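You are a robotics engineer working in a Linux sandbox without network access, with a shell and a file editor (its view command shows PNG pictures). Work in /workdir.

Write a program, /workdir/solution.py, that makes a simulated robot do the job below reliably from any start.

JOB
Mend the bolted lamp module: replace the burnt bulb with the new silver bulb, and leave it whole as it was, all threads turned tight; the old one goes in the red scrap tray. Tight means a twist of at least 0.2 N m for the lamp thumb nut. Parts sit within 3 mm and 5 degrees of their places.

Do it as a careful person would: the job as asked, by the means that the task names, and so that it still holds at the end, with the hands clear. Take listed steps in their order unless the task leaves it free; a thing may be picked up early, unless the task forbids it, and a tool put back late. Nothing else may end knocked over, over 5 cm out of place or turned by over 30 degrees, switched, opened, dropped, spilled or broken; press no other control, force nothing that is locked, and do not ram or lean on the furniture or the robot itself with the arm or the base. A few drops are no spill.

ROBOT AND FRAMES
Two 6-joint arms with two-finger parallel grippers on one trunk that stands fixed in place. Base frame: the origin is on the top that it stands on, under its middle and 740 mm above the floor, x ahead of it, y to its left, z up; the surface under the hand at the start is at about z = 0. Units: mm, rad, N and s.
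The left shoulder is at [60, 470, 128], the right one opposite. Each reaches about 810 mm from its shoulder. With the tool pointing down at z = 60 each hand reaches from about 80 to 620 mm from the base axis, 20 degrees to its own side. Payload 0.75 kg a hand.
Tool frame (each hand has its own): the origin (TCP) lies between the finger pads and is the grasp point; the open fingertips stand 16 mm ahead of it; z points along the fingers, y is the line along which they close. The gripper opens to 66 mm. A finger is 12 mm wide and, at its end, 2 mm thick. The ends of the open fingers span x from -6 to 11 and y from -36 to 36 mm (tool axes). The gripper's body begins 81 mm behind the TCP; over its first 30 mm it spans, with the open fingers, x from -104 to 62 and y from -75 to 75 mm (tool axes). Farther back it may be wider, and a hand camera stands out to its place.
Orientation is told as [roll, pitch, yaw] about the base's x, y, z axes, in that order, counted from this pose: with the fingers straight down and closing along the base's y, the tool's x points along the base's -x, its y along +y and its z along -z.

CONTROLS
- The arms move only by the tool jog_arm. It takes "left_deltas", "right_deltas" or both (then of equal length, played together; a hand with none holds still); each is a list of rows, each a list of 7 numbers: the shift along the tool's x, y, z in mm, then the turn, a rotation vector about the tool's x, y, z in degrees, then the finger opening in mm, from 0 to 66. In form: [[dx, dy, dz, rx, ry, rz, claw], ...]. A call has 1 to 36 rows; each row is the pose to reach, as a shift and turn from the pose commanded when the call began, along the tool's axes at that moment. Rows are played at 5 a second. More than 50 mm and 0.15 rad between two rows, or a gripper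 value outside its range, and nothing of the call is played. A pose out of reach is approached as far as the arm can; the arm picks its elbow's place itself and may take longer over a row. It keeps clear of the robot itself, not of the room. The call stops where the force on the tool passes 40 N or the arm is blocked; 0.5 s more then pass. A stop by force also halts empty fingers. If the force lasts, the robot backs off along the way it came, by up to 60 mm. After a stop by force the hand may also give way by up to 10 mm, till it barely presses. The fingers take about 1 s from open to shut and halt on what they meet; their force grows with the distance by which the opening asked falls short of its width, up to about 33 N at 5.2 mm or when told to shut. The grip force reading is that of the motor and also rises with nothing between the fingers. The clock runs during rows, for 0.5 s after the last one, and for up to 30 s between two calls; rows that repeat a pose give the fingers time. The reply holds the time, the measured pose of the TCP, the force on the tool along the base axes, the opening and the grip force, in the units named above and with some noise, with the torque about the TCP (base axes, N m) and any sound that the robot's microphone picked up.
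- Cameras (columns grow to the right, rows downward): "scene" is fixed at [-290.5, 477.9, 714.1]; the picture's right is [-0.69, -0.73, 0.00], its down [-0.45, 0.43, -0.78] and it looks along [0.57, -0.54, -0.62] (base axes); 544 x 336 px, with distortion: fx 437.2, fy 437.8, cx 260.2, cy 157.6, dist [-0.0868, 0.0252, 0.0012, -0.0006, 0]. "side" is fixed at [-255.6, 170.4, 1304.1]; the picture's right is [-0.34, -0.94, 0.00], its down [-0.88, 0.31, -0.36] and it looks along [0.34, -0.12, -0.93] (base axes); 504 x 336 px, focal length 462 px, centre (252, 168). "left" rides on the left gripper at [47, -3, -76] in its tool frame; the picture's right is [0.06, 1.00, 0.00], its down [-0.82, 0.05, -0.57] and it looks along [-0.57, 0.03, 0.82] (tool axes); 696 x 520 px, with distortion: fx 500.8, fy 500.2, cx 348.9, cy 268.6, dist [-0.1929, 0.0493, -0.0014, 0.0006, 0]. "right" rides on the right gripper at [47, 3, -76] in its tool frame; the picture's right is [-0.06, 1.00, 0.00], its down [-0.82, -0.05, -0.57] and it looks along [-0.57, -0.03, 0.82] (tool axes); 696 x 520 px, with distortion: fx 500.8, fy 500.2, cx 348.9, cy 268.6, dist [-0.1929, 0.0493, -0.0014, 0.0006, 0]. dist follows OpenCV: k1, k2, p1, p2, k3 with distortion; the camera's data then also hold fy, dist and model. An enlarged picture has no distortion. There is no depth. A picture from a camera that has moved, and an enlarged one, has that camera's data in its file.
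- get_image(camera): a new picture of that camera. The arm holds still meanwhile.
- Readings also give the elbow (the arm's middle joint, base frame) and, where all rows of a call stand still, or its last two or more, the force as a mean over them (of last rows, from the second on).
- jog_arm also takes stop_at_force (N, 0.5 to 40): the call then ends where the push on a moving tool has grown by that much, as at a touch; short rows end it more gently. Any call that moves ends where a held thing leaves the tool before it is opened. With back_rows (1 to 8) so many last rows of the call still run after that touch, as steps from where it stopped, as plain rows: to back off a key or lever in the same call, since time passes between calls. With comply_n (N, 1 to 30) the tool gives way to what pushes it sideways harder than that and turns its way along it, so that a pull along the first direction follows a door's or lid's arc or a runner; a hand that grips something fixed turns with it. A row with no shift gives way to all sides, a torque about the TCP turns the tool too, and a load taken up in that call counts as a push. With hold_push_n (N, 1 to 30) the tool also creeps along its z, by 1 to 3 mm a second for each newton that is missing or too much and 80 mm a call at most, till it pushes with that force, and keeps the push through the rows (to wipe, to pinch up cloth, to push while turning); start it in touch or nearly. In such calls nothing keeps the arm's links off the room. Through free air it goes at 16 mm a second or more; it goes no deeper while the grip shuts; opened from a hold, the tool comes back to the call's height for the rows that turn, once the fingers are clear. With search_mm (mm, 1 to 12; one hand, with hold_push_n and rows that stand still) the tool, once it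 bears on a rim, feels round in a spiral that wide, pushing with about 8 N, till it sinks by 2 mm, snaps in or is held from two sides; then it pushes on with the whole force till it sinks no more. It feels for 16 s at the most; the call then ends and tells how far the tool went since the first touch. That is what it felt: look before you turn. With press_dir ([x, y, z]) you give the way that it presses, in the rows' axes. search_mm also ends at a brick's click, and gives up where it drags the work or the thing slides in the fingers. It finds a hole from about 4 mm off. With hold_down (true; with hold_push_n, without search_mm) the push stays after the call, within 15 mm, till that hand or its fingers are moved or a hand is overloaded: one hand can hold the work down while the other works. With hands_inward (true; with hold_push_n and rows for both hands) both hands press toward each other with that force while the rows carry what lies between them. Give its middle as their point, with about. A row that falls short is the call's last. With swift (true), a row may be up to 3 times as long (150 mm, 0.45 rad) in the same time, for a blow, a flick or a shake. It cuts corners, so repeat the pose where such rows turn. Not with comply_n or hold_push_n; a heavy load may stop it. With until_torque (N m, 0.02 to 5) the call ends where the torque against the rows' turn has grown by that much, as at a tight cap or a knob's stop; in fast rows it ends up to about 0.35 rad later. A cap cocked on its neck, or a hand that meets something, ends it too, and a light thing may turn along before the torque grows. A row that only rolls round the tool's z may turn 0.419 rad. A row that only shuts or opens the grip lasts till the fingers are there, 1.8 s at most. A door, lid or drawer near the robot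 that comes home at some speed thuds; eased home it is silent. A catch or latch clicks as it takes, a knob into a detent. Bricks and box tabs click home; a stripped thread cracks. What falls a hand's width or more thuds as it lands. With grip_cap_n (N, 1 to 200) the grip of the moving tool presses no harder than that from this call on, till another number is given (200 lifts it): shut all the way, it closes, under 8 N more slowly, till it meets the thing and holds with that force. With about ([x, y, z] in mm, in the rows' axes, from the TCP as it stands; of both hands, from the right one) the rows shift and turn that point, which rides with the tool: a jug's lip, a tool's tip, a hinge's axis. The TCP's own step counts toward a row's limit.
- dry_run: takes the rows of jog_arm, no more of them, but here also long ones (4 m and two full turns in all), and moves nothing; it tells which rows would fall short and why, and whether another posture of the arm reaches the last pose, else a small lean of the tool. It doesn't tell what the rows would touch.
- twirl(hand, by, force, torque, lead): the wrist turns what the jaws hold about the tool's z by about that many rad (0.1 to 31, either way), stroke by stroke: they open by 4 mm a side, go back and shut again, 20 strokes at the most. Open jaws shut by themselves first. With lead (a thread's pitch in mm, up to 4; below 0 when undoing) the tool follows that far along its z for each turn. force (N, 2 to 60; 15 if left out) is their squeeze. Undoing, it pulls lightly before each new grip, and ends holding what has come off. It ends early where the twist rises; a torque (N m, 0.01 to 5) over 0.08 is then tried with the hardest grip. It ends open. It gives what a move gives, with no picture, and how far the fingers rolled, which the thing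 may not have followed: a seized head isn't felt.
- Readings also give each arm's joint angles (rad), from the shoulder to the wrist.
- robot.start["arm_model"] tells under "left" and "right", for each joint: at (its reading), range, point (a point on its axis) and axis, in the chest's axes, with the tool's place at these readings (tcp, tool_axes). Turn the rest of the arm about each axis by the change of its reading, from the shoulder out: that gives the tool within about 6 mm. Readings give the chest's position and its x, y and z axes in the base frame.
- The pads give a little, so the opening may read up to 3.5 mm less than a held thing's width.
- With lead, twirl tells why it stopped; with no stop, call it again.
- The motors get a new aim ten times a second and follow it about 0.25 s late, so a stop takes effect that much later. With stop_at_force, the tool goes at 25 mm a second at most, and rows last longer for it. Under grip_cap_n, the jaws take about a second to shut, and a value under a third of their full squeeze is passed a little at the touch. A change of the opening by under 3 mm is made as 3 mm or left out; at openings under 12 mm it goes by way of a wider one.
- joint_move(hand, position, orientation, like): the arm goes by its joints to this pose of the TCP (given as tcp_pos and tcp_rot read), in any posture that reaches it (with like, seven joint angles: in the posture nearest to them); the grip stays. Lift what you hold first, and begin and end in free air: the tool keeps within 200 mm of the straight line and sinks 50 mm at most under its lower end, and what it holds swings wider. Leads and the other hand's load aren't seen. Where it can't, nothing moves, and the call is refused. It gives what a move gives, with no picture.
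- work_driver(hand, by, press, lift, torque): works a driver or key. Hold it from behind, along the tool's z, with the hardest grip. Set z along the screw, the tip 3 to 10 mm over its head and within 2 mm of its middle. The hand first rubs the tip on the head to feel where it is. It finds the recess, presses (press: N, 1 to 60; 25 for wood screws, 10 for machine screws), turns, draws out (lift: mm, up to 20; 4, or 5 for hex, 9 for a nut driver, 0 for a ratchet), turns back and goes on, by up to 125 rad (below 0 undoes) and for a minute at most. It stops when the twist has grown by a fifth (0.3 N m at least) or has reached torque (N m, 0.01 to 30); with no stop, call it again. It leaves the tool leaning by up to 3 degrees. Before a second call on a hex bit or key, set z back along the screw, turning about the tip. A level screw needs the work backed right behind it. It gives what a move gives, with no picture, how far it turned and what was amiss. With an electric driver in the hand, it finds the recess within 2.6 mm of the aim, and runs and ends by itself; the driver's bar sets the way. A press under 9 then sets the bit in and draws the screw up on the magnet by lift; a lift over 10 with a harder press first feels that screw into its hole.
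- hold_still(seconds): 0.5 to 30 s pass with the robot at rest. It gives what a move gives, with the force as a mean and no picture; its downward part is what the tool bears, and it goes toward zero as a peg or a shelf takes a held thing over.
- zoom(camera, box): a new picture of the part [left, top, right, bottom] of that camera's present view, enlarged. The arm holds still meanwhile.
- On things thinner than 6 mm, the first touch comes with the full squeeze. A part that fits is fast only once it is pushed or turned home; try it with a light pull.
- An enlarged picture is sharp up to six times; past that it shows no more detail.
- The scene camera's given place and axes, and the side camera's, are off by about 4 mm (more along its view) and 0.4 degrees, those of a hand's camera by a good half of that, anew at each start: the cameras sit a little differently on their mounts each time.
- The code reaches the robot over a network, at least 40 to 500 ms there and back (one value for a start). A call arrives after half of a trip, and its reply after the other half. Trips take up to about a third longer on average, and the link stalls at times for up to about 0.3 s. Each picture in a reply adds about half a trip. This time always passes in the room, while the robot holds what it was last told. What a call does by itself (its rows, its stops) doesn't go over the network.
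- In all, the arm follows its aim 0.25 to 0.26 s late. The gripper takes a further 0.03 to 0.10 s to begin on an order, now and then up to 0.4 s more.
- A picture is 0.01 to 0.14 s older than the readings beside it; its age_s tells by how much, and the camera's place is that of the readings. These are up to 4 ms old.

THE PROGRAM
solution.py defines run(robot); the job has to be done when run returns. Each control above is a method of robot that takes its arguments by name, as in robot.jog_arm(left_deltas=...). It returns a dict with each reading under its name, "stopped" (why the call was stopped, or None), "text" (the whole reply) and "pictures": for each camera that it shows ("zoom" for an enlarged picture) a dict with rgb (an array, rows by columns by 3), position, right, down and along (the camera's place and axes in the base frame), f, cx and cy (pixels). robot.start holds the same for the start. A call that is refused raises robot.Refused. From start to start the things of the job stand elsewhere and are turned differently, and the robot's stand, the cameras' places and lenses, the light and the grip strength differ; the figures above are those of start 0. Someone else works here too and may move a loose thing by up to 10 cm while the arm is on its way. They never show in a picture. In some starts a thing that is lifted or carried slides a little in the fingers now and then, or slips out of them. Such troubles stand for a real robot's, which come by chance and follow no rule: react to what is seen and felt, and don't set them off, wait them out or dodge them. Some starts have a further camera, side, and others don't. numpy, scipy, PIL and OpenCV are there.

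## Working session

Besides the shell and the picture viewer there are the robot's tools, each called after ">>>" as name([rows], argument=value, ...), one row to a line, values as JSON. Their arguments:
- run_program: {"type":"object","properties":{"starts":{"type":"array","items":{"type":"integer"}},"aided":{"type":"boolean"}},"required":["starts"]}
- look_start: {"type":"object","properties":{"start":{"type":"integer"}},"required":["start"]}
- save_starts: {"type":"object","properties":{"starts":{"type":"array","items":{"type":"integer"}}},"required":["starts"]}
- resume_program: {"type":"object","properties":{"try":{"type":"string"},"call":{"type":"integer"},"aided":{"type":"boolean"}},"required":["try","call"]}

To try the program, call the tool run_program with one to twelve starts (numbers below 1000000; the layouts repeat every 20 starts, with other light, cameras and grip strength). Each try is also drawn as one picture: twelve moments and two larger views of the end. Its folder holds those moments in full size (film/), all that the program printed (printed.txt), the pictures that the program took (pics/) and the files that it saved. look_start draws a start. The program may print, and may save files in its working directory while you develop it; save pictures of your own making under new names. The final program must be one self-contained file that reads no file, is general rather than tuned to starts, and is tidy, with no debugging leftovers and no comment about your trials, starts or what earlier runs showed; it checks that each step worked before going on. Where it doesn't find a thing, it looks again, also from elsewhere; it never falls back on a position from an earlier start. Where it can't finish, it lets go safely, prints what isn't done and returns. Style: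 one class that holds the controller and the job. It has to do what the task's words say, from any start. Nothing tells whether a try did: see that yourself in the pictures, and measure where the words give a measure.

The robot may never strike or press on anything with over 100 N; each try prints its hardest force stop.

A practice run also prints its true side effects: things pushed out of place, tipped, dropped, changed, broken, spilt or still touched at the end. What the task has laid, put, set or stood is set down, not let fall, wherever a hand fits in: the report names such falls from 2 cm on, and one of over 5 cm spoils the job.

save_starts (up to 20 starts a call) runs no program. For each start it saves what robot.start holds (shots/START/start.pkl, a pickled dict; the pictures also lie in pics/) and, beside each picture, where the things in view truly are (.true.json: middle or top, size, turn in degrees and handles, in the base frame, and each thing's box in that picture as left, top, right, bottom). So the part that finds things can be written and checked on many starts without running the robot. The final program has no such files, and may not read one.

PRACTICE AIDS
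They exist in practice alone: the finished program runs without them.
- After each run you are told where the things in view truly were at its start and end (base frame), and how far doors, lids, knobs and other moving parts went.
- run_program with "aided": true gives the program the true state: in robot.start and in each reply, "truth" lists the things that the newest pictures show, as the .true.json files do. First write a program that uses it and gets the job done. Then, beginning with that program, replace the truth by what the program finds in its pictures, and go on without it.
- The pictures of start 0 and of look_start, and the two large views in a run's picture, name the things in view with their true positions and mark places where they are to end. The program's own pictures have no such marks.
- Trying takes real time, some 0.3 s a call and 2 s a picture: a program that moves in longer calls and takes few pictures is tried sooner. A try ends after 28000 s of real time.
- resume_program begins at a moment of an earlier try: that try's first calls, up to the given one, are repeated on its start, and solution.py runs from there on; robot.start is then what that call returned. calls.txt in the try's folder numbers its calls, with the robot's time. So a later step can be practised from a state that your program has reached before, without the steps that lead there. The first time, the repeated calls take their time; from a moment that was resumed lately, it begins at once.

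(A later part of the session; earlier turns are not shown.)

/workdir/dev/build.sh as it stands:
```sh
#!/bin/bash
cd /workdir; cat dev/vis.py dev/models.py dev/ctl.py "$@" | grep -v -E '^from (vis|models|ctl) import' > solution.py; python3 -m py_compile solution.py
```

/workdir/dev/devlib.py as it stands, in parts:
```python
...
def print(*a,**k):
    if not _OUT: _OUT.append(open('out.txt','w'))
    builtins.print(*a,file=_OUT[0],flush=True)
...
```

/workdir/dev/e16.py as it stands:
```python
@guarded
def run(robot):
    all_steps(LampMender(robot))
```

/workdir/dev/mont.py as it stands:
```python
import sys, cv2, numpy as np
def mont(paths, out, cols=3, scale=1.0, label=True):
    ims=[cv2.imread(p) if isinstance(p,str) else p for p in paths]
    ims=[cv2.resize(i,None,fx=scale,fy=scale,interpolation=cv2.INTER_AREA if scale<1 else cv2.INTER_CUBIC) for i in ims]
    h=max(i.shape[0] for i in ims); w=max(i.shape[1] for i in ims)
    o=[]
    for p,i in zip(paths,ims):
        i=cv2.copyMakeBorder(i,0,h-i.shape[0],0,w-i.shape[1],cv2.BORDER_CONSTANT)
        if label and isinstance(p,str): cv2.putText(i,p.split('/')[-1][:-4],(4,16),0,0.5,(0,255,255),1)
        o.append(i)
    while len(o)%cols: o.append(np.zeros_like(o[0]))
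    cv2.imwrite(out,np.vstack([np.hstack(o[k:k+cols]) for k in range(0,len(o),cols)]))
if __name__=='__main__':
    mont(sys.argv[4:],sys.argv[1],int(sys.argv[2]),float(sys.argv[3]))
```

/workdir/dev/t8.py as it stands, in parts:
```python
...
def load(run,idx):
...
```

View /workdir/runs/041_start706/film.png

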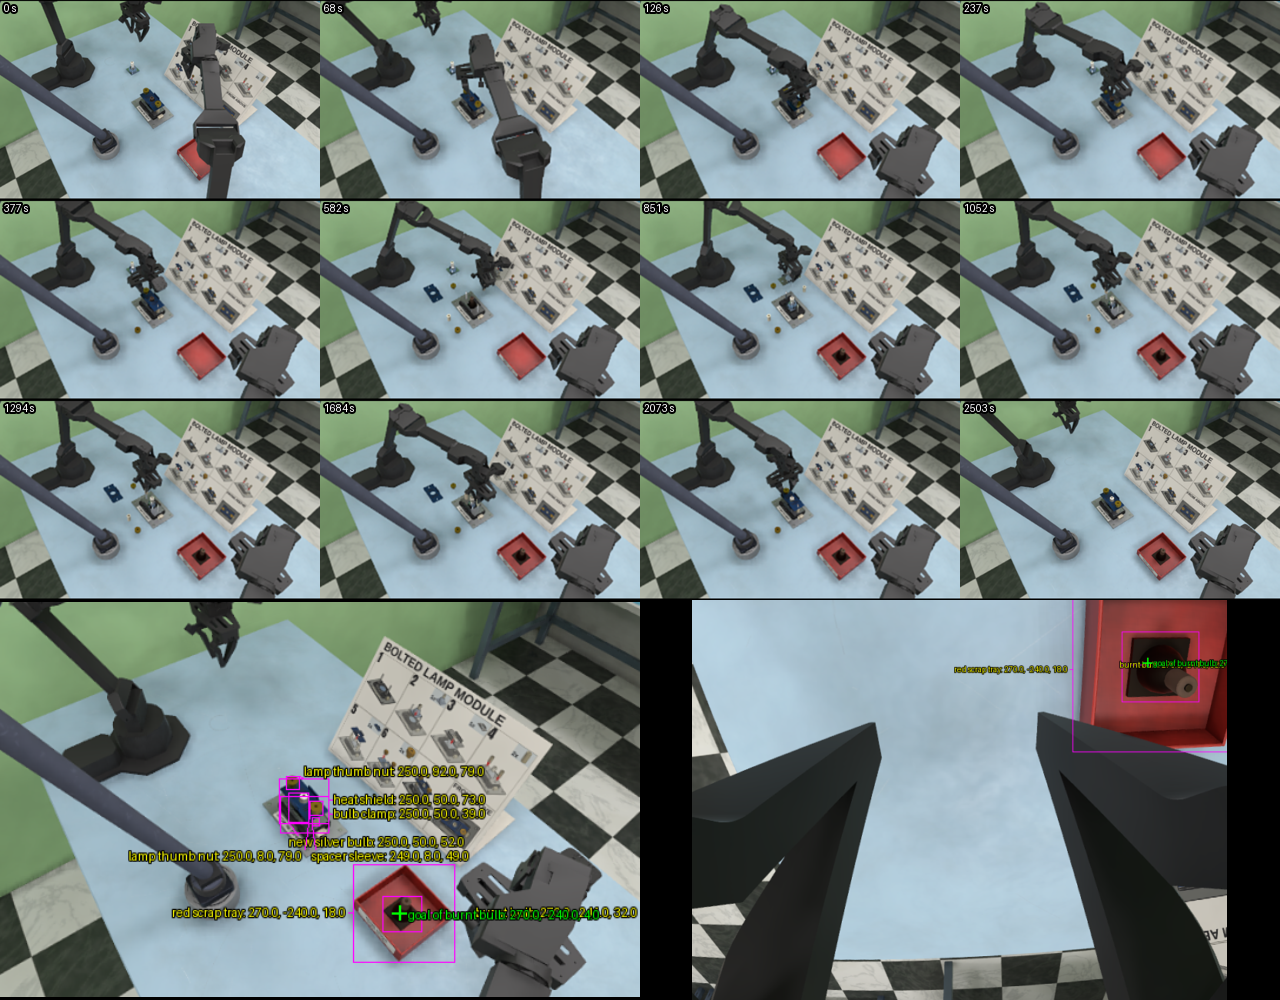

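View /workdir/runs/041_start707/film.png

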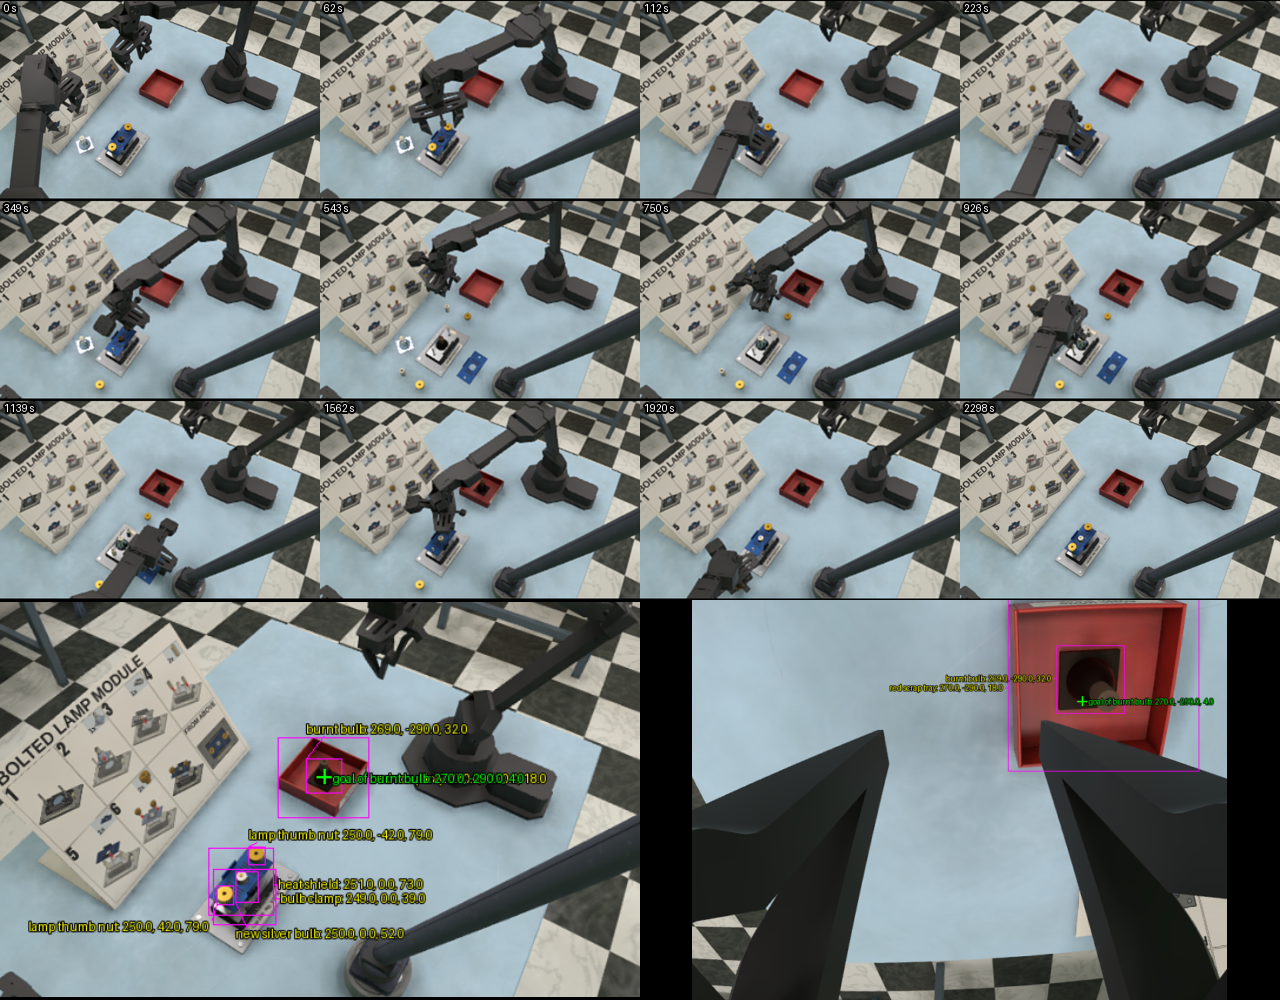

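```bash
cd /workdir && ls runs/041_start706/pics/*.png | sed -n '5,8p;100,103p'; grep get_image runs/041_start706/calls.txt | awk '{printf "%d:%s@%d ",NR,$1,$2}' | fold -w 200 | sed -n 4,14p; python3 dev/mont.py view/m.png 8 0.28 $(ls runs/041_start706/pics/*.png | sed -n '92,163p')
```

```text
runs/041_start706/pics/004_left.png
runs/041_start706/pics/007_left.png
runs/041_start706/pics/010_left.png
runs/041_start706/pics/013_left.png
runs/041_start706/pics/387_left.png
runs/041_start706/pics/389_left.png
runs/041_start706/pics/392_left.png
runs/041_start706/pics/397_left.png
746 60:264@753 61:266@758 62:270@767 63:273@775 64:275@779 65:277@784 66:279@792 67:281@801 68:283@805 69:288@816 70:290@821 71:293@828 72:297@836 73:300@842 74:302@846 75:304@851 76:309@862 77:311@86
9 78:314@875 79:319@885 80:323@895 81:326@901 82:328@908 83:330@913 84:337@928 85:339@932 86:342@938 87:346@946 88:357@969 89:368@991 90:379@1013 91:390@1036 92:399@1054 93:410@1076 94:421@1098 95:432
@1121 96:435@1127 97:446@1149 98:450@1158 99:452@1161 100:455@1166 101:466@1189 102:472@1201 103:483@1223 104:494@1246 105:501@1260 106:512@1282 107:523@1304 108:534@1327 109:545@1349 110:556@1371 111
:567@1394 112:569@1398 113:572@1404 114:583@1426 115:587@1434 116:598@1456 117:607@1474 118:618@1497 119:622@1505 120:633@1527 121:637@1535 122:648@1557 123:652@1565 124:654@1570 125:656@1574 126:660@
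1583 127:662@1586 128:664@1590 129:667@1597 130:669@1602 131:672@1607 132:677@1617 133:681@1626 134:684@1632 135:686@1636 136:688@1641 137:691@1648 138:693@1652 139:696@1658 140:707@1680 141:718@1702 
142:729@1725 143:740@1747 144:746@1759 145:751@1771 146:754@1776 147:756@1783 148:758@1788 149:762@1797 150:764@1803 151:767@1809 152:770@1815 153:781@1838 154:791@1858 155:794@1864 156:796@1870 157:7
98@1875 158:803@1886 159:805@1890 160:808@1896 161:812@1904 162:815@1910 163:817@1914 164:819@1918 165:880@2098 166:882@2103 167:884@2107 168:889@2118 169:891@2123 170:894@2129 171:900@2141 172:903@21
46 173:905@2150 174:907@2154 175:975@2355 176:977@2362 177:979@2366 178:1009@2410 179:1011@2415 180:1013@2419 181:1033@2452 182:1035@2457 183:1037@2461 184:1047@2478 185:1049@2484 186:1052@2495 
```

View /workdir/view/m.png

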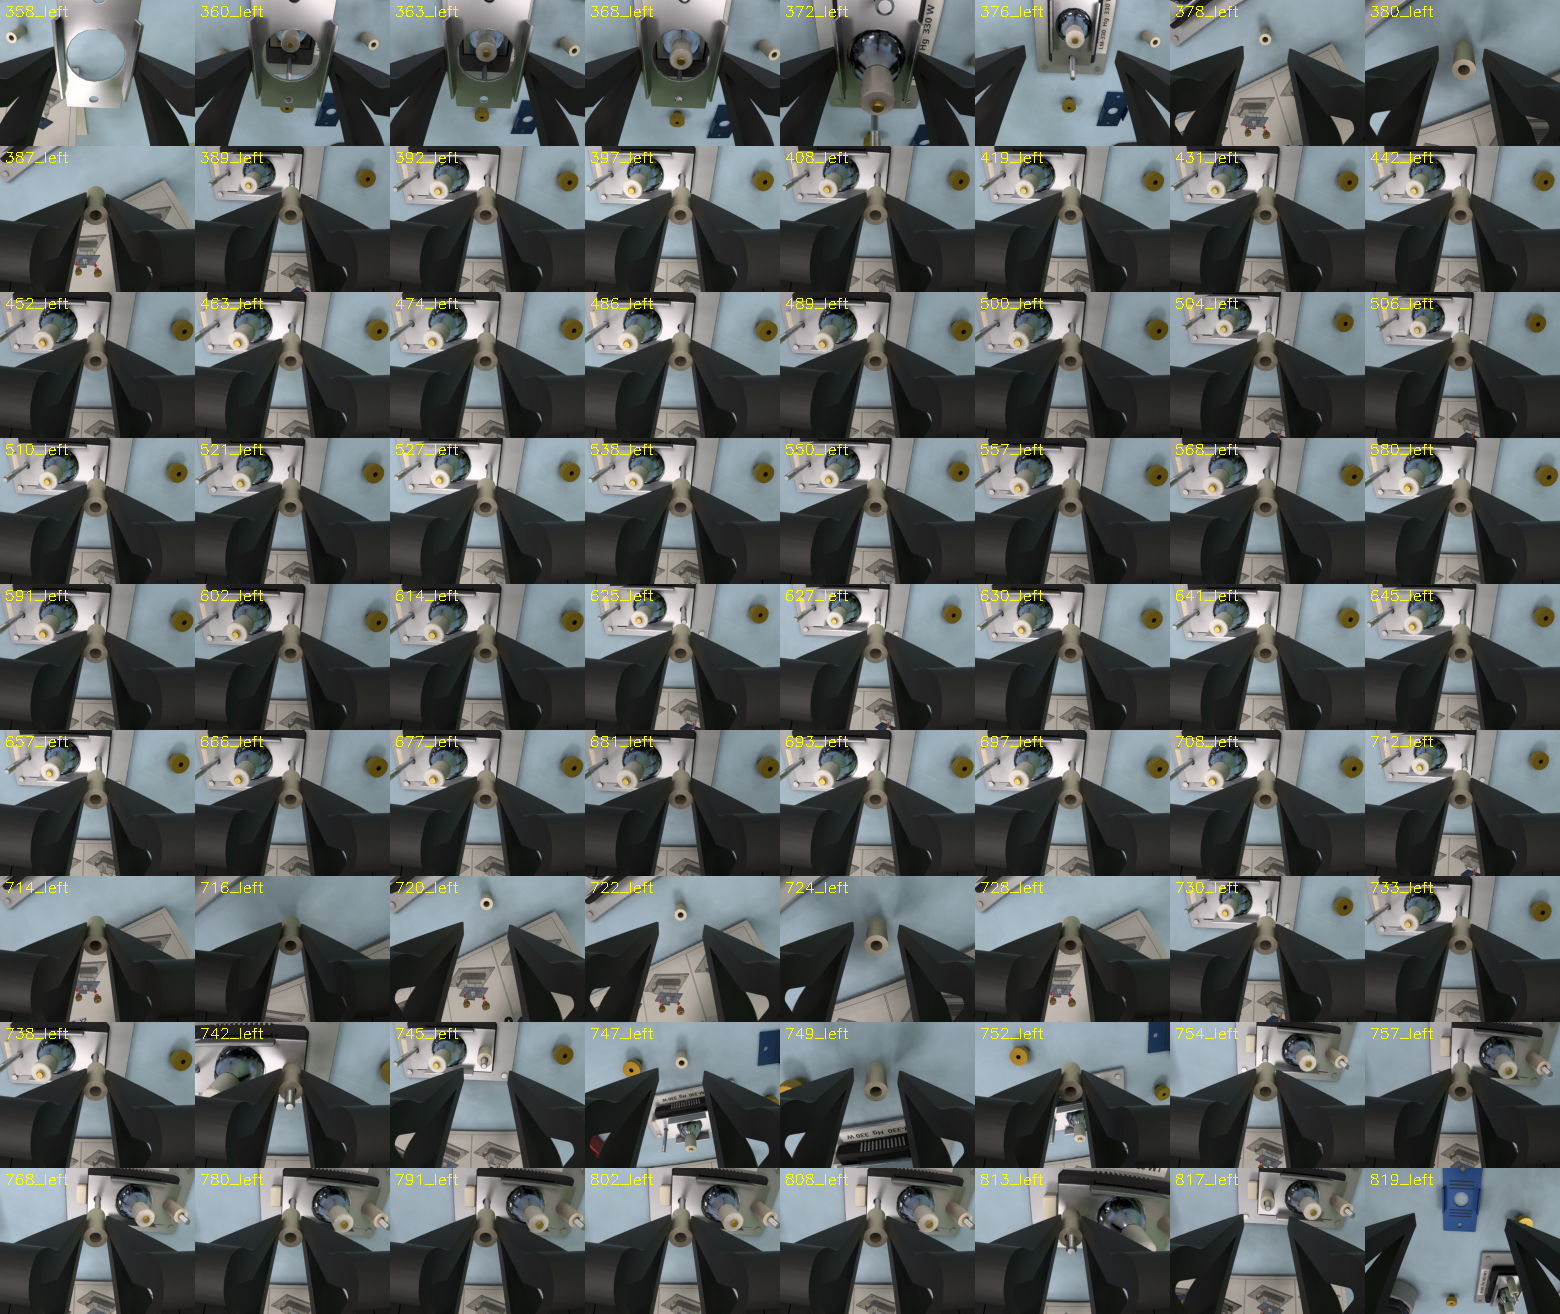

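```bash
cd /workdir && dev/build.sh dev/devlib.py dev/e16.py
```

```text
(no output)
```

>>> run_program(starts=[706,707,709], aided=true)

```text
start 706: the program ran to its end; ended at 1806 s after 733 calls; force stops 0; side effects: none; picture: runs/042_start706/film.png
truly, at the start (base frame, mm): new silver bulb middle [310.0, 301.0, 28.0], turned -90.0 degrees; bulb clamp middle [250.0, 50.0, 39.0], turned -90.0 degrees; heat shield middle [250.0, 50.0, 72.0], turned -90.0 degrees; spacer sleeve middle [250.0, 8.0, 49.0], turned -90.0 degrees; lamp thumb nut middle [250.0, 92.0, 79.0], turned -90.0 degrees; lamp thumb nut middle [250.0, 8.0, 79.0], turned -90.0 degrees; burnt bulb middle [250.0, 50.0, 52.0], turned -90.0 degrees; red scrap tray top [270.0, -240.0, 4.0], turned -90.0 degrees; lamp module leaflet middle [522.0, -22.0, 133.0], turned -87.0 degrees; red scrap tray middle [270.0, -240.0, 18.0], turned -90.0 degrees
truly, at the end (base frame, mm): new silver bulb middle [250.0, 50.0, 52.0], turned -90.0 degrees; bulb clamp middle [250.0, 50.0, 39.0], turned -90.0 degrees; heat shield middle [249.0, 50.0, 73.0], turned -90.0 degrees; spacer sleeve middle [249.0, 9.0, 49.0], turned -109.0 degrees; lamp thumb nut middle [250.0, 92.0, 79.0], turned 26.0 degrees; lamp thumb nut middle [250.0, 8.0, 79.0], turned -129.0 degrees; burnt bulb middle [271.0, -239.0, 32.0], turned -90.0 degrees; red scrap tray top [270.0, -240.0, 4.0], turned -90.0 degrees; red scrap tray middle [270.0, -240.0, 18.0], turned -90.0 degrees

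start 707: the program ran to its end; ended at 1633 s after 725 calls; force stops 0; side effects: none; picture: runs/042_start707/film.png
truly, at the start (base frame, mm): new silver bulb middle [369.0, 60.0, 28.0], turned -122.0 degrees; bulb clamp middle [250.0, 0.0, 39.0], turned -90.0 degrees; heat shield middle [250.0, 0.0, 72.0], turned -90.0 degrees; lamp thumb nut middle [250.0, 42.0, 79.0], turned -90.0 degrees; lamp thumb nut middle [250.0, -42.0, 79.0], turned -90.0 degrees; burnt bulb middle [250.0, 0.0, 52.0], turned -90.0 degrees; red scrap tray top [270.0, -290.0, 4.0], turned -90.0 degrees; red scrap tray middle [270.0, -290.0, 18.0], turned -90.0 degrees; lamp module leaflet middle [529.0, -66.0, 133.0], turned -87.0 degrees
truly, at the end (base frame, mm): new silver bulb middle [250.0, 0.0, 52.0], turned -90.0 degrees; bulb clamp middle [251.0, 0.0, 39.0], turned -90.0 degrees; heat shield middle [250.0, 0.0, 73.0], turned -90.0 degrees; lamp thumb nut middle [250.0, 42.0, 79.0], turned -130.0 degrees; lamp thumb nut middle [250.0, -42.0, 79.0], turned -36.0 degrees; burnt bulb middle [268.0, -289.0, 32.0], turned -90.0 degrees; red scrap tray top [270.0, -290.0, 4.0], turned -90.0 degrees; red scrap tray middle [270.0, -290.0, 18.0], turned -90.0 degrees

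start 709: the program ran to its end; ended at 1410 s after 705 calls; force stops 0; side effects: none; picture: runs/042_start709/film.png
truly, at the start (base frame, mm): new silver bulb middle [91.0, 194.0, 28.0], turned -24.0 degrees; bulb clamp middle [150.0, 50.0, 39.0], turned -90.0 degrees; heat shield middle [150.0, 50.0, 72.0], turned -90.0 degrees; spacer sleeve middle [150.0, 8.0, 49.0], turned -90.0 degrees; lamp thumb nut middle [150.0, 92.0, 79.0], turned -90.0 degrees; lamp thumb nut middle [150.0, 8.0, 79.0], turned -90.0 degrees; burnt bulb middle [150.0, 50.0, 52.0], turned -90.0 degrees; red scrap tray top [170.0, -240.0, 4.0], turned -90.0 degrees; lamp module leaflet middle [384.0, 15.0, 133.0], turned -98.0 degrees; red scrap tray middle [170.0, -240.0, 18.0], turned -90.0 degrees
truly, at the end (base frame, mm): new silver bulb middle [150.0, 50.0, 52.0], turned 0.0 degrees; bulb clamp middle [151.0, 51.0, 39.0], turned -90.0 degrees; heat shield middle [150.0, 51.0, 73.0], turned -90.0 degrees; spacer sleeve middle [150.0, 7.0, 49.0], turned -90.0 degrees; lamp thumb nut middle [150.0, 92.0, 79.0], turned -48.0 degrees; lamp thumb nut middle [150.0, 8.0, 79.0], turned -57.0 degrees; burnt bulb middle [170.0, -242.0, 32.0], turned -90.0 degrees; red scrap tray top [170.0, -240.0, 4.0], turned -90.0 degrees; red scrap tray middle [170.0, -240.0, 18.0], turned -90.0 degrees; lamp module leaflet middle [384.0, 15.0, 133.0], turned -98.0 degrees
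```

```bash
cd /workdir; for s in 706 707 709; do echo "#### $s"; awk '/checkpoint insert/{f=1; print; next} /checkpoint/{f=0} f' runs/042_start$s/out.txt | grep -E 'checkpoint|settle|SETBACK' | awk '/checkpoint/{printf "\n%s: ",$5; next} {printf "%s ",$2}'; echo; done; grep -h SETBACK runs/042_start*/out.txt | sort | uniq -c
```

```text
#### 706

276: 8 
311: 3 2 
337: 8 5 
373: 8 8 8 8 8 
444: 0 3 1 
475: 1 
559: 8 
#### 707

274: 1 1 
306: 1 8 
339: 8 4 8 8 8 
407: 0 1 
430: 2 4 
460: 6 
551: 1 
#### 709

261: 8 
288: 1 0 2 
317: 4 4 0 4 2 1 
366: 3 0 
390: 1 3 1 3 2 3 3 
443: 1 
542: 5 
      1    !! SETBACK the bulb clamp is not where it should be
```

```bash
cd /workdir && awk '/checkpoint insert call 373/{f=1; print; next} /checkpoint/{f=0} f' runs/042_start706/out.txt | cut -c1-175; awk '/checkpoint insert call 339/{f=1; print; next} /checkpoint/{f=0} f' runs/042_start707/out.txt | cut -c1-175; cat > dev/t32.py <<'EOF'
import pickle,sys,numpy as np
np.set_printoptions(precision=2,suppress=True,linewidth=200)
J=pickle.load(open(f'/workdir/runs/{sys.argv[1]}/jl.pkl','rb'))
for e in J:
    if int(sys.argv[2])<=e['call']<=int(sys.argv[3]): print(e['call'],e['k'].get('speed'),'want',e['want']-e['q0'],'got',e['got']-e['q0'],'miss',e['got']-e['want'])
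EOF
python3 dev/t32.py 042_start706 374 402
```

```text
== checkpoint insert call 373 t 969.8
  [84] hold 0.79/106 wide 0.79/106 [-0.06  0.02  0.17 -0.07 -0.03 -0.  ] mine [246.7  34.3 121.2] yaw -178 lean 0.2 true [252.0, 7.0, 121.0] -90.0 0
  [84] module 0.54/1125 [-0.14  0.1  -0.26 -0.05  0.04  0.05]
  touch [-0.7   0.4  -0.57  0.17  0.19  0.06] [-0.9, 1.7, -0.8]
  [85] hold 0.80/106 wide 0.80/106 [-0.02 -0.02  0.01  0.02 -0.02  0.  ] mine [245.4  34.6  99.6] yaw -179 lean 0.3 true [250.0, 7.0, 100.0] -90.0 0
  [85] module 0.49/1052 [-0.08  0.03  0.03 -0.01 -0.    0.01]
  settle 8 [-1.03 -1.39  2.57  0.56  0.74  0.08]
  touch [ 0.37 -0.89  1.66 -0.2   0.04 -0.1 ] [4.0, -9.0, 1.2]
  touch [ 0.05 -1.04  1.63 -0.18 -0.08 -0.03] [-4.4, 10.3, -6.7]
  [86] hold 0.79/107 wide 0.80/107 [-0.01  0.    0.   -0.05 -0.02 -0.  ] mine [244.5  36.1  85.9] yaw -178 lean 0.2 true [250.0, 9.0, 87.0] -90.0 0
  [86] module 0.46/944 [ 0.08 -0.05  0.22 -0.02 -0.02  0.  ]
  settle 8 [ 0.05 -1.42  2.1   0.81  0.64  0.04]
  touch [-0.3  -1.26 -3.83  0.24  0.07 -0.05] [8.2, -16.2, 10.2]
  touch [-0.17 -0.93  2.8  -0.31  0.06 -0.13] [-2.4, 5.0, -5.0]
  [87] hold 0.78/107 wide 0.78/107 [-0.01  0.01  0.   -0.02 -0.04 -0.  ] mine [244.8  36.1  84.7] yaw -178 lean 0.3 true [250.0, 9.0, 85.0] -90.0 0
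  [87] module 0.47/930 [-0.06  0.04 -0.03 -0.04  0.06  0.03]
  settle 8 [-0.19 -1.56  2.63  1.01 -0.09  0.04]
  touch [-0.05 -1.15 -3.81  0.03  0.28  0.04] [-2.4, 4.0, -3.1]
  touch [ 0.43 -1.22  1.51  0.08 -0.12  0.02] [-3.6, 7.8, -8.2]
  [88] hold 0.79/107 wide 0.79/107 [-0.02 -0.01 -0.02  0.   -0.05  0.  ] mine [244.8  36.2  86. ] yaw -178 lean 0.1 true [250.0, 9.0, 86.0] -90.0 0
  [88] module 0.45/943 [ 0.01  0.01 -0.05  0.   -0.03  0.02]
  settle 8 [-0.31 -1.19 -0.38  0.52 -0.13 -0.03]
  touch [-0.42 -0.33 -3.88  0.35  0.17  0.07] [1.3, -3.2, 1.6]
  touch [-0.09 -0.87  0.88 -0.11  0.01 -0.06] [0.3, -2.3, -0.6]
  [89] hold 0.79/90 wide 0.79/90 [-0.38  0.03  0.05 -0.03 -0.84 -0.  ] mine [244.1  36.   86.6] yaw -178 lean 0.9 true [249.0, 9.0, 87.0] -108.0 1
  [89] module 0.48/946 [ 0.03  0.03 -0.25 -0.03  0.02 -0.02]
  settle 8 [ 0.04 -1.09  0.39  0.15  0.48 -0.06]
  touch [-0.51  0.29 -0.96  0.18  0.17 -0.11] [2.9, -8.8, 1.3]
  touch [ 0.12 -0.83 -0.85  0.06  0.07 -0.1 ] [-3.3, 5.7, -2.8]
  [90] hold 0.72/50 wide 0.73/56 [-0.01 -0.02  0.13 -0.02  0.03 -0.  ] mine [244.5  35.8  48.7] yaw -178 lean 0.1 true [250.0, 9.0, 49.0] -108.0 0
  [90] module 0.46/538 [-0.2  -0.12 -0.    0.07  0.03 -0.07]
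  [91] module 0.51/1226 [ 0.13 -0.05 -0.06 -0.07 -0.08  0.1 ]
  [91] locate spacer sleeve True 0.81/93 [ 0.12  0.11 -0.27 -0.01 -0.01  0.  ] mine [244.4  35.9  48.4] yaw -178 lean 0.0 true [250.0, 9.0, 49.0] -109.0 0
== checkpoint insert call 339 t 784.3
  [76] hold 0.82/105 wide 0.82/105 [-0.02 -0.01  0.04  0.03  0.03 -0.  ] mine [256.9 -26.9 120.2] yaw 2 lean 0.3 true [254.0, -41.0, 121.0] -90.0 0
  [76] module 0.62/868 [ 0.28 -0.23  0.25  0.13 -0.03  0.  ]
  touch [-0.24  0.58  0.04 -0.27  0.1  -0.02] [3.1, 4.5, 0.6]
  [77] hold 0.81/105 wide 0.81/105 [-0.02 -0.    0.02  0.   -0.   -0.  ] mine [253.6 -28.6  98.9] yaw 2 lean 0.3 true [250.0, -43.0, 99.0] -89.0 0
  [77] module 0.56/921 [-0.21  0.08  0.09 -0.02  0.01  0.05]
  settle 8 [ 1.59  2.67  1.04 -1.38  0.15  0.15]
  touch [ 0.39  1.03 -2.62 -0.16  0.2   0.18] [-4.8, -8.8, -1.7]
  touch [ 1.02  2.16  2.57  0.56 -0.36  0.17] [-3.2, -6.5, -3.6]
  [78] hold 0.81/105 wide 0.81/105 [ 0.01 -0.02 -0.05  0.04 -0.04 -0.  ] mine [252.2 -30.4  96.5] yaw 2 lean 0.7 true [249.0, -44.0, 97.0] -90.0 1
  [78] module 0.54/900 [ 0.06  0.29 -0.08  0.06 -0.03 -0.01]
  settle 4 [ 0.01 -0.27  1.13 -0.29  0.17  0.04]
  touch [ 0.55  0.51  1.32  0.25 -0.16  0.15] [-3.3, -6.3, -6.7]
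  touch [ 0.29  0.74  2.67  0.24 -0.06 -0.39] [-2.8, -5.1, -6.6]
  [79] hold 0.81/105 wide 0.81/105 [-0.02  0.01 -0.   -0.02 -0.04 -0.  ] mine [253.  -28.9  84.8] yaw 3 lean 0.2 true [250.0, -43.0, 85.0] -89.0 0
  [79] module 0.53/795 [ 0.05 -0.05 -0.1  -0.02  0.02  0.01]
  settle 8 [-0.51  1.11  1.07 -1.63  0.59 -0.18]
  touch [-0.39  1.24 -3.95 -0.34  0.19 -0.17] [0.8, 0.9, 0.7]
  touch [-0.19  0.84  2.87  0.38 -0.17 -0.06] [3.8, 8.3, -1.4]
  [80] hold 0.81/105 wide 0.81/105 [-0.01  0.02 -0.01 -0.05 -0.05  0.  ] mine [253.4 -29.1  84.6] yaw 2 lean 0.4 true [250.0, -43.0, 85.0] -89.0 0
  [80] module 0.52/799 [-0.19  0.07  0.07  0.03  0.    0.08]
  settle 8 [ 0.62  1.04  0.3  -0.73  0.13  0.13]
  touch [ 0.41  0.91 -3.82 -0.15  0.22 -0.37] [-0.6, 1.2, 2.4]
  touch [ 0.9   0.73  2.86  0.29 -0.21 -0.02] [-1.1, -0.6, -3.3]
  [81] hold 0.81/105 wide 0.81/105 [-0.03  0.01 -0.01 -0.04 -0.06  0.  ] mine [253.  -28.9  84.7] yaw 2 lean 0.3 true [250.0, -43.0, 85.0] -89.0 0
  [81] module 0.52/797 [ 0.03 -0.06 -0.03  0.03  0.03 -0.03]
  settle 8 [ 0.78  1.68  1.5  -1.73  0.82 -0.02]
  touch [ 0.66  0.8   2.1   0.3  -0.19 -0.05] [5.2, 8.5, 0.1]
  touch [-0.03  0.93 -0.77  0.13  0.25 -0.11] [-0.4, -2.1, 0.2]
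  [82] hold 0.77/72 wide 0.77/72 [-0.05  0.01  0.14 -0.07  0.03  0.  ] mine [253.4 -29.1  48.6] yaw 2 lean 0.2 true [249.0, -43.0, 49.0] -89.0 0
  [82] module 0.50/502 [-0.47  0.29  0.07  0.08 -0.03  0.06]
  [83] module 0.51/1127 [ 0.27 -1.07 -0.06 -0.2   0.05 -0.03]
  [83] locate spacer sleeve True 0.87/135 [ 0.07  0.03 -0.31 -0.15  0.21 -0.  ] mine [253.1 -28.7  48.4] yaw 2 lean 0.1 true [250.0, -43.0, 49.0] -89.0 0
374 None want [-10.78  19.13 -30.76   0.16  11.38   5.61] got [-10.92  19.49 -31.83   0.07  12.11   5.66] miss [-0.13  0.36 -1.07 -0.09  0.73  0.05]
376 40 want [ 0.13 -0.04  3.61  0.1  -3.63 -0.12] got [ 0.19  0.04  3.29  0.22 -3.25 -0.12] miss [ 0.06  0.08 -0.31  0.13  0.38 -0.  ]
377 40 want [-0.06  0.02  0.83 -0.13 -0.99 -0.  ] got [-0.07 -0.03  0.81 -0.23 -1.15 -0.06] miss [-0.01 -0.05 -0.03 -0.1  -0.16 -0.06]
379 50 want [ 0.    0.14  0.    0.   -0.    0.  ] got [ 0.04  0.24 -0.   -0.08 -0.31  0.02] miss [ 0.04  0.1  -0.01 -0.08 -0.31  0.02]
380 50 want [ 0.   -0.11  0.    0.    0.48  0.  ] got [ 0.02 -0.03  0.   -0.09  0.39  0.01] miss [ 0.02  0.08  0.   -0.09 -0.1   0.01]
381 50 want [-0.   -0.    0.01  0.   -0.    0.1 ] got [-0.03 -0.05  0.37  0.   -0.43  0.24] miss [-0.03 -0.05  0.37  0.   -0.42  0.14]
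382 50 want [-0.   -0.23  0.    0.21 -0.   -0.19] got [-0.02 -0.03  0.06  0.29 -0.25 -0.51] miss [-0.02  0.2   0.06  0.08 -0.25 -0.32]
383 50 want [-0.   -0.25  0.    0.    0.27  0.29] got [ 0.07 -0.55  0.71 -0.08 -0.2   0.55] miss [ 0.07 -0.31  0.7  -0.08 -0.47  0.27]
384 50 want [-0.   -0.1   0.01  0.   -0.34 -0.19] got [-0.01 -0.04  0.54 -0.13 -0.89 -0.29] miss [-0.01  0.07  0.53 -0.13 -0.55 -0.1 ]
385 50 want [-0.   -0.38 -0.    0.    0.   -0.  ] got [ 0.01 -0.1   0.03 -0.1   0.14  0.01] miss [ 0.01  0.28  0.04 -0.1   0.14  0.01]
386 50 want [-0.   -0.29 -0.    0.   -0.24 -0.  ] got [-0.08 -0.08  0.1  -0.13 -0.17 -0.03] miss [-0.07  0.21  0.1  -0.13  0.07 -0.03]
387 12 want [ 0.    0.95 -0.84  0.44  0.72  0.03] got [ 0.04  0.92 -0.47  0.32  0.54  0.19] miss [ 0.04 -0.03  0.37 -0.12 -0.18  0.16]
388 40 want [-0.04  0.18  0.24  0.12 -0.59 -0.16] got [-0.09  0.18  0.56  0.12 -0.7  -0.18] miss [-0.04  0.    0.32 -0.01 -0.12 -0.02]
390 50 want [-0.   -0.1   0.    0.   -0.23 -0.  ] got [-0.   -0.01  0.37  0.   -0.51  0.02] miss [-0.    0.09  0.37  0.   -0.28  0.02]
391 50 want [-0.   -0.33 -0.    0.   -0.    0.  ] got [ 0.05 -0.27  0.34 -0.19 -0.29 -0.02] miss [ 0.05  0.06  0.34 -0.19 -0.29 -0.02]
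392 50 want [-0.   -0.23  0.    0.19 -0.25 -0.  ] got [ 0.   -0.04  0.17  0.03 -0.25 -0.  ] miss [ 0.    0.19  0.17 -0.16  0.01 -0.  ]
393 50 want [-0.   -0.29  0.    0.   -0.21 -0.  ] got [ 0.01 -0.22  0.37 -0.05 -0.4   0.01] miss [ 0.01  0.08  0.37 -0.05 -0.19  0.01]
394 50 want [-0.   -0.29  0.    0.16 -0.24  0.  ] got [ 0.   -0.25  0.43 -0.   -0.46  0.  ] miss [ 0.    0.03  0.43 -0.17 -0.22  0.  ]
395 50 want [-0.   -0.28 -0.    0.16 -0.29 -0.  ] got [ 0.01 -0.1   0.11  0.01 -0.1   0.  ] miss [ 0.01  0.18  0.11 -0.15  0.18  0.  ]
396 50 want [-0.   -0.24 -0.    0.   -0.31 -0.  ] got [-0.01 -0.04  0.05 -0.   -0.07 -0.  ] miss [-0.01  0.2   0.05 -0.    0.25 -0.  ]
397 50 want [-0.   -0.23 -0.    0.16 -0.31 -0.  ] got [-0.01 -0.06  0.07  0.03 -0.07 -0.01] miss [-0.01  0.17  0.07 -0.13  0.24 -0.01]
398 12 want [-0.03  1.22 -1.22  0.24  1.   -0.02] got [-0.14  0.66 -1.01  0.27  1.11 -0.09] miss [-0.11 -0.56  0.21  0.04  0.1  -0.07]
399 40 want [ 0.11  0.29 -1.11 -0.04  1.06  0.08] got [ 0.12  0.43 -0.79 -0.23  0.87  0.25] miss [ 0.01  0.13  0.32 -0.19 -0.2   0.17]
401 50 want [-0.   -0.26  0.    0.   -0.2  -0.  ] got [-0.03 -0.18  0.39  0.02 -0.42 -0.07] miss [-0.03  0.09  0.39  0.02 -0.22 -0.07]
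402 50 want [-0.   -0.31  0.    0.2  -0.23 -0.  ] got [-0.01 -0.23  0.36  0.1  -0.39 -0.01] miss [-0.01  0.08  0.36 -0.1  -0.16 -0.01]
```

```bash
cd /workdir && cat > dev/t33.py <<'EOF'
import pickle,sys,glob,numpy as np
np.set_printoptions(precision=2,suppress=True,linewidth=220,sign=' ')
for f in sorted(glob.glob('/workdir/runs/042_*/jl.pkl')+glob.glob('/workdir/runs/034_*/jl.pkl')+glob.glob('/workdir/runs/039_*/jl.pkl')):
    J=pickle.load(open(f,'rb'))
    for side in('left','right'):
        S=[e for e in J if e['side']==side and e['k']=={'speed':50}]
        if len(S)<25: continue
        W=np.array([e['want']-e['q0'] for e in S]); M=np.array([e['got']-e['want'] for e in S])
        def mean(sel): return np.array([M[sel[:,j],j].mean() if sel[:,j].sum()>2 else np.nan for j in (0,1,2,3,4,5)])
        print(f.split('/')[-2],side[0],f'{len(S):3d}','still',mean(np.abs(W)<0.01),'+',mean(W>0.04),'-',mean(W<-0.04),'sd',M.std(0))
EOF
python3 dev/t33.py
```

```text
034_start400 l 161 still [ 0.01 -0.01 -0.05 -0.01  0.02  0.04] + [-0.02  0.     nan -0.02 -0.03  0.03] - [ 0.1   0.06   nan  0.   -0.01  0.05] sd [ 0.04  0.08  0.1   0.08  0.14  0.15]
034_start401 l  53 still [ 0.   -0.02 -0.06  0.07  0.11  0.02] + [  nan -0.05   nan  0.01  0.04  0.06] - [ 0.12  0.09   nan -0.04  0.05 -0.04] sd [ 0.06  0.08  0.1   0.11  0.2   0.19]
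034_start401 r  87 still [-0.   -0.02 -0.14 -0.01 -0.01  0.01] + [-0.09  0.03 -0.25  0.03 -0.   -0.06] - [  nan -0.11   nan -0.04 -0.09  0.09] sd [ 0.04  0.15  0.23  0.09  0.21  0.15]
034_start402 l 142 still [ 0.   -0.01 -0.06 -0.01 -0.03  0.02] + [-0.1   0.01   nan -0.03 -0.01  0.01] - [  nan  0.04   nan -0.02  0.01 -0.  ] sd [ 0.04  0.1   0.1   0.1   0.15  0.15]
034_start404 l  55 still [-0.01 -0.01 -0.03 -0.02  0.02 -0.  ] + [-0.1  -0.02   nan -0.05  0.06 -0.  ] - [  nan -0.04   nan -0.02  0.12 -0.01] sd [ 0.07  0.09  0.09  0.1   0.11  0.15]
034_start404 r 118 still [-0.   -0.01 -0.1   0.02 -0.03 -0.01] + [  nan -0.08 -0.35 -0.01 -0.   -0.01] - [  nan  0.12   nan -0.    0.01 -0.04] sd [ 0.04  0.14  0.18  0.09  0.2   0.13]
034_start407 l 121 still [-0.   -0.01 -0.04 -0.01 -0.02 -0.01] + [  nan -0.04   nan -0.07 -0.06  0.02] - [  nan  0.07   nan -0.02 -0.05 -0.03] sd [ 0.02  0.08  0.06  0.08  0.13  0.1 ]
034_start407 r  60 still [ 0.   -0.02  0.03  0.05 -0.01  0.  ] + [  nan  0.     nan   nan  0.01  0.01] - [  nan -0.02   nan  0.04  0.03 -0.03] sd [ 0.02  0.09  0.13  0.11  0.16  0.12]
034_start411 r 113 still [ 0.   -0.01  0.01 -0.02 -0.03  0.02] + [  nan -0.05   nan -0.   -0.07 -0.02] - [  nan  0.07   nan -0.02 -0.04 -0.03] sd [ 0.03  0.09  0.07  0.08  0.13  0.13]
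034_start413 l  95 still [-0.   -0.01 -0.02 -0.06  0.01 -0.02] + [  nan -0.03   nan -0.05  0.01  0.03] - [  nan  0.07   nan  0.02  0.05 -0.02] sd [ 0.04  0.07  0.04  0.11  0.13  0.15]
034_start416 l  98 still [ 0.01 -0.01 -0.02 -0.01  0.02  0.02] + [  nan -0.01   nan -0.02 -0.    0.02] - [  nan  0.01   nan  0.06 -0.    0.01] sd [ 0.05  0.11  0.16  0.11  0.18  0.11]
034_start416 r  85 still [-0.02 -0.02 -0.06 -0.01  0.04 -0.02] + [-0.04 -0.03   nan  0.   -0.03 -0.  ] - [  nan  0.1    nan -0.11 -0.02 -0.03] sd [ 0.07  0.1   0.12  0.1   0.16  0.13]
039_start606 l  48 still [-0.   -0.01 -0.03  0.03  0.04  0.01] + [  nan -0.01   nan -0.01 -0.01  0.03] - [  nan   nan   nan  0.03  0.03 -0.02] sd [ 0.04  0.08  0.05  0.09  0.13  0.13]
039_start607 l  33 still [-0.01 -0.01 -0.04  0.    0.08 -0.  ] + [-0.01 -0.03   nan  0.05  0.1   0.11] - [  nan  0.01   nan -0.04  0.05 -0.03] sd [ 0.04  0.07  0.06  0.1   0.14  0.11]
039_start607 r  68 still [ 0.02 -0.01 -0.04  0.03 -0.    0.03] + [  nan  0.02   nan  0.07 -0.02  0.06] - [  nan  0.04   nan -0.02 -0.16  0.  ] sd [ 0.04  0.13  0.09  0.12  0.16  0.15]
039_start614 l  57 still [ 0.   -0.01 -0.02 -0.03 -0.01  0.07] + [-0.07  0.02   nan  0.06  0.01  0.  ] - [ 0.15 -0.05   nan  0.05   nan -0.01] sd [ 0.05  0.09  0.03  0.13  0.12  0.2 ]
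039_start619 l  84 still [ 0.01 -0.01 -0.05  0.03 -0.03  0.01] + [  nan  0.03   nan -0.02 -0.03  0.16] - [ 0.04  0.01   nan  0.01 -0.05 -0.02] sd [ 0.03  0.1   0.09  0.1   0.14  0.1 ]
039_start625 l  54 still [-0.   -0.01 -0.01  0.03  0.04 -0.02] + [-0.25 -0.09   nan  0.05 -0.01 -0.32] - [ 0.02 -0.02   nan  0.18  0.05  0.01] sd [ 0.17  0.11  0.06  0.15  0.15  0.22]
039_start633 l  55 still [-0.01 -0.01 -0.01  0.01  0.01  0.  ] + [-0.08 -0.02   nan  0.04  0.03 -0.1 ] - [ 0.    0.11   nan  0.12  0.06 -0.03] sd [ 0.06  0.07  0.06  0.17  0.14  0.2 ]
039_start633 r  58 still [-0.   -0.02 -0.08 -0.06  0.02  0.01] + [  nan -0.09   nan -0.07 -0.05  0.03] - [  nan -0.12   nan   nan   nan  0.1 ] sd [ 0.03  0.15  0.1   0.12  0.18  0.16]
042_start706 l 160 still [-0.01 -0.02  0.03 -0.   -0.02 -0.01] + [-0.17 -0.02   nan -0.09 -0.05  0.01] - [ 0.13  0.07   nan  0.    0.04  0.03] sd [ 0.08  0.09  0.13  0.11  0.18  0.15]
042_start707 l  45 still [-0.   -0.02 -0.04 -0.01  0.04 -0.01] + [  nan  0.     nan -0.07  0.1   0.04] - [  nan  0.1    nan  0.09  0.02  0.05] sd [ 0.04  0.08  0.09  0.11  0.16  0.16]
042_start707 r  90 still [-0.01 -0.02  0.08  0.01 -0.03 -0.01] + [  nan  0.08   nan  0.05  0.06  0.03] - [  nan -0.04   nan -0.   -0.06 -0.09] sd [ 0.04  0.14  0.19  0.07  0.2   0.15]
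042_start709 l 116 still [ 0.   -0.01 -0.04 -0.02  0.04  0.02] + [-0.05 -0.02   nan -0.01  0.04  0.01] - [  nan  0.03   nan  0.02  0.02  0.06] sd [ 0.06  0.1   0.08  0.08  0.12  0.18]
```

```bash
cd /workdir && cat > dev/t34.py <<'EOF'
import pickle,sys,glob,numpy as np
np.set_printoptions(precision=2,suppress=True,linewidth=220,sign=' ')
P=[]
for f in sorted(glob.glob('/workdir/runs/042_*/jl.pkl')+glob.glob('/workdir/runs/03[1-9]_*/jl.pkl')):
    J=pickle.load(open(f,'rb'))
    for a,b in zip(J,J[1:]):
        if a['side']==b['side'] and a['k']=={'speed':50}==b['k'] and b['call']==a['call']+1:
            P.append([a['want']-a['q0'],a['got']-a['want'],b['want']-b['q0'],b['got']-b['want']])
P=np.array(P); print(len(P))
for j in range(6):
    w,m,w2,m2=P[:,:,j].T
    def rep(name,sel):
        if sel.sum()<8: return f'{name} -'
        s=np.sign(m[sel]); return f'{name} n={sel.sum():4d} miss {np.abs(m[sel]).mean():.2f} next {(m2[sel]*s).mean():+.2f}'
    g=w+m
    print(j,rep('slid',(abs(w)<0.02)&(abs(g)>0.15)),'|',rep('slid big',(abs(w)<0.02)&(abs(g)>0.3)),'|',rep('stuck',(abs(w)>0.12)&(abs(g)<0.1)),'|',rep('moved',(abs(w)>0.03)&(abs(g)>0.1)&(abs(m)>0.1)),'| still',(abs(w)<0.02).sum())
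EOF
python3 dev/t34.py; python3 dev/t32.py 042_start707 340 376 | sed 's/ miss.*//'
```

```text
2355
0 slid n=  73 miss 0.23 next +0.15 | slid big - | stuck n=  55 miss 0.23 next +0.15 | moved n=  71 miss 1.28 next +1.16 | still 2189
1 slid - | slid big - | stuck n= 408 miss 0.24 next +0.16 | moved n= 371 miss 0.36 next +0.18 | still 1031
2 slid n= 274 miss 0.30 next +0.16 | slid big n= 107 miss 0.43 next +0.21 | stuck - | moved n=  45 miss 1.35 next +1.46 | still 2271
3 slid n= 101 miss 0.21 next +0.07 | slid big n=   8 miss 0.50 next +0.21 | stuck n= 261 miss 0.23 next +0.15 | moved n= 294 miss 0.84 next +0.70 | still 1396
4 slid n= 220 miss 0.25 next +0.07 | slid big n=  51 miss 0.37 next +0.12 | stuck n= 270 miss 0.23 next +0.11 | moved n= 486 miss 0.50 next +0.29 | still 1277
5 slid n= 141 miss 0.24 next +0.07 | slid big n=  28 miss 0.38 next +0.13 | stuck n= 150 miss 0.31 next +0.21 | moved n= 467 miss 0.70 next +0.50 | still 1354
340 None want [ 14.08   8.54 -13.83  -0.12   5.21  26.76] got [ 13.75   9.2  -15.12  -0.13   6.07  26.51]
342 40 want [ 0.39  0.01  3.47 -0.03 -3.62  0.32] got [ 0.59  0.35  3.29  0.02 -3.8   0.57]
343 40 want [-0.2  -0.2   0.64 -0.05 -0.42 -0.25] got [-0.26 -0.49  1.11 -0.03 -0.9  -0.34]
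345 50 want [ 0.   -0.    0.   -0.   -0.    0.07] got [-0.01 -0.04  0.04  0.03  0.    0.28]
346 50 want [-0.   -0.    0.    0.   -0.   -0.22] got [-0.02 -0.03  0.19 -0.02 -0.18 -0.47]
347 50 want [ 0.   -0.    0.   -0.   -0.24  0.24] got [-0.01 -0.03  0.02 -0.02 -0.11  0.17]
348 50 want [ 0.   -0.    0.    0.16 -0.   -0.  ] got [-0.01 -0.07  0.51  0.39 -0.37 -0.05]
349 50 want [ 0.   -0.22  0.   -0.2  -0.42 -0.  ] got [ 0.   -0.64  0.32 -0.32 -0.8  -0.01]
350 50 want [-0.    0.22  0.    0.   -0.   -0.  ] got [-0.02  0.12  0.43  0.01 -0.13 -0.14]
351 50 want [ 0.   -0.16  0.   -0.   -0.45  0.22] got [-0.02 -0.48  0.27  0.   -0.7   0.25]
352 50 want [ 0.    0.14  0.    0.19 -0.   -0.  ] got [-0.   -0.03  0.43  0.33  0.2   0.01]
353 12 want [ 0.12  1.76 -1.75 -0.41  1.32  0.06] got [ 0.16  1.27 -1.47 -0.53  1.31  0.31]
354 40 want [-0.05  0.18 -1.15  0.13  1.19 -0.25] got [-0.08  0.27 -0.79  0.25  1.39 -0.15]
356 50 want [ 0.   -0.25  0.   -0.   -0.59  0.  ] got [-0.01 -0.06 -0.03 -0.02 -0.27  0.  ]
357 50 want [-0.   -0.18  0.    0.   -0.29 -0.18] got [-0.01  0.    0.13 -0.   -0.5  -0.4 ]
358 50 want [ 0.   -0.25 -0.   -0.   -0.    0.22] got [ 0.   -0.2   0.08 -0.06  0.16  0.52]
359 50 want [-0.   -0.11  0.    0.   -0.2  -0.29] got [ 0.05  0.02 -0.01 -0.02 -0.28 -0.2 ]
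360 12 want [-0.03  0.42  0.38  0.05 -0.47 -0.08] got [-0.02  0.55  0.43  0.1  -0.36  0.07]
361 40 want [-0.02  0.09  0.49 -0.05 -0.87 -0.16] got [-0.    0.23  0.78 -0.09 -1.06 -0.52]
363 50 want [ 0.   -0.27 -0.   -0.   -0.2   0.4 ] got [-0.   -0.19  0.36 -0.   -0.5   0.4 ]
364 50 want [ 0.   -0.32 -0.   -0.   -0.   -0.  ] got [-0.   -0.29  0.41  0.02 -0.43 -0.  ]
365 50 want [ 0.   -0.25  0.   -0.   -0.25 -0.  ] got [-0.   -0.32  0.36 -0.04 -0.44  0.  ]
366 50 want [ 0.   -0.15  0.   -0.   -0.28 -0.  ] got [-0.   -0.3   0.07  0.01 -0.05  0.  ]
367 50 want [ 0.    0.1   0.   -0.   -0.32 -0.  ] got [ 0.    0.22  0.08 -0.08 -0.15  0.01]
368 50 want [ 0.   -0.16  0.   -0.   -0.29 -0.  ] got [ 0.01 -0.55  0.44  0.01 -0.4   0.01]
369 50 want [ 0.    0.12  0.   -0.   -0.46 -0.  ] got [-0.08  0.42  0.04  0.   -0.25 -0.16]
370 50 want [ 0.   -0.33  0.    0.27 -0.26 -0.  ] got [-0.1  -0.39  0.25  0.24 -0.39 -0.25]
371 12 want [ 0.15  1.6  -1.52 -0.1   1.65  0.36] got [ 0.07  0.94 -1.23 -0.14  1.62  0.11]
372 40 want [ 0.09  0.31 -1.1   0.04  1.18  0.25] got [ 0.02  0.6  -1.    0.05  1.21  0.12]
374 50 want [ 0.   -0.31 -0.   -0.   -0.   -0.  ] got [-0.01 -0.33  0.17  0.02 -0.16 -0.12]
375 50 want [ 0.   -0.    0.   -0.   -0.24  0.24] got [ 0.02 -0.01  0.03  0.09 -0.05  0.11]
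376 50 want [ 0.   -0.    0.   -0.   -0.23 -0.  ] got [-0.01  0.01  0.31  0.03 -0.37 -0.02]
```

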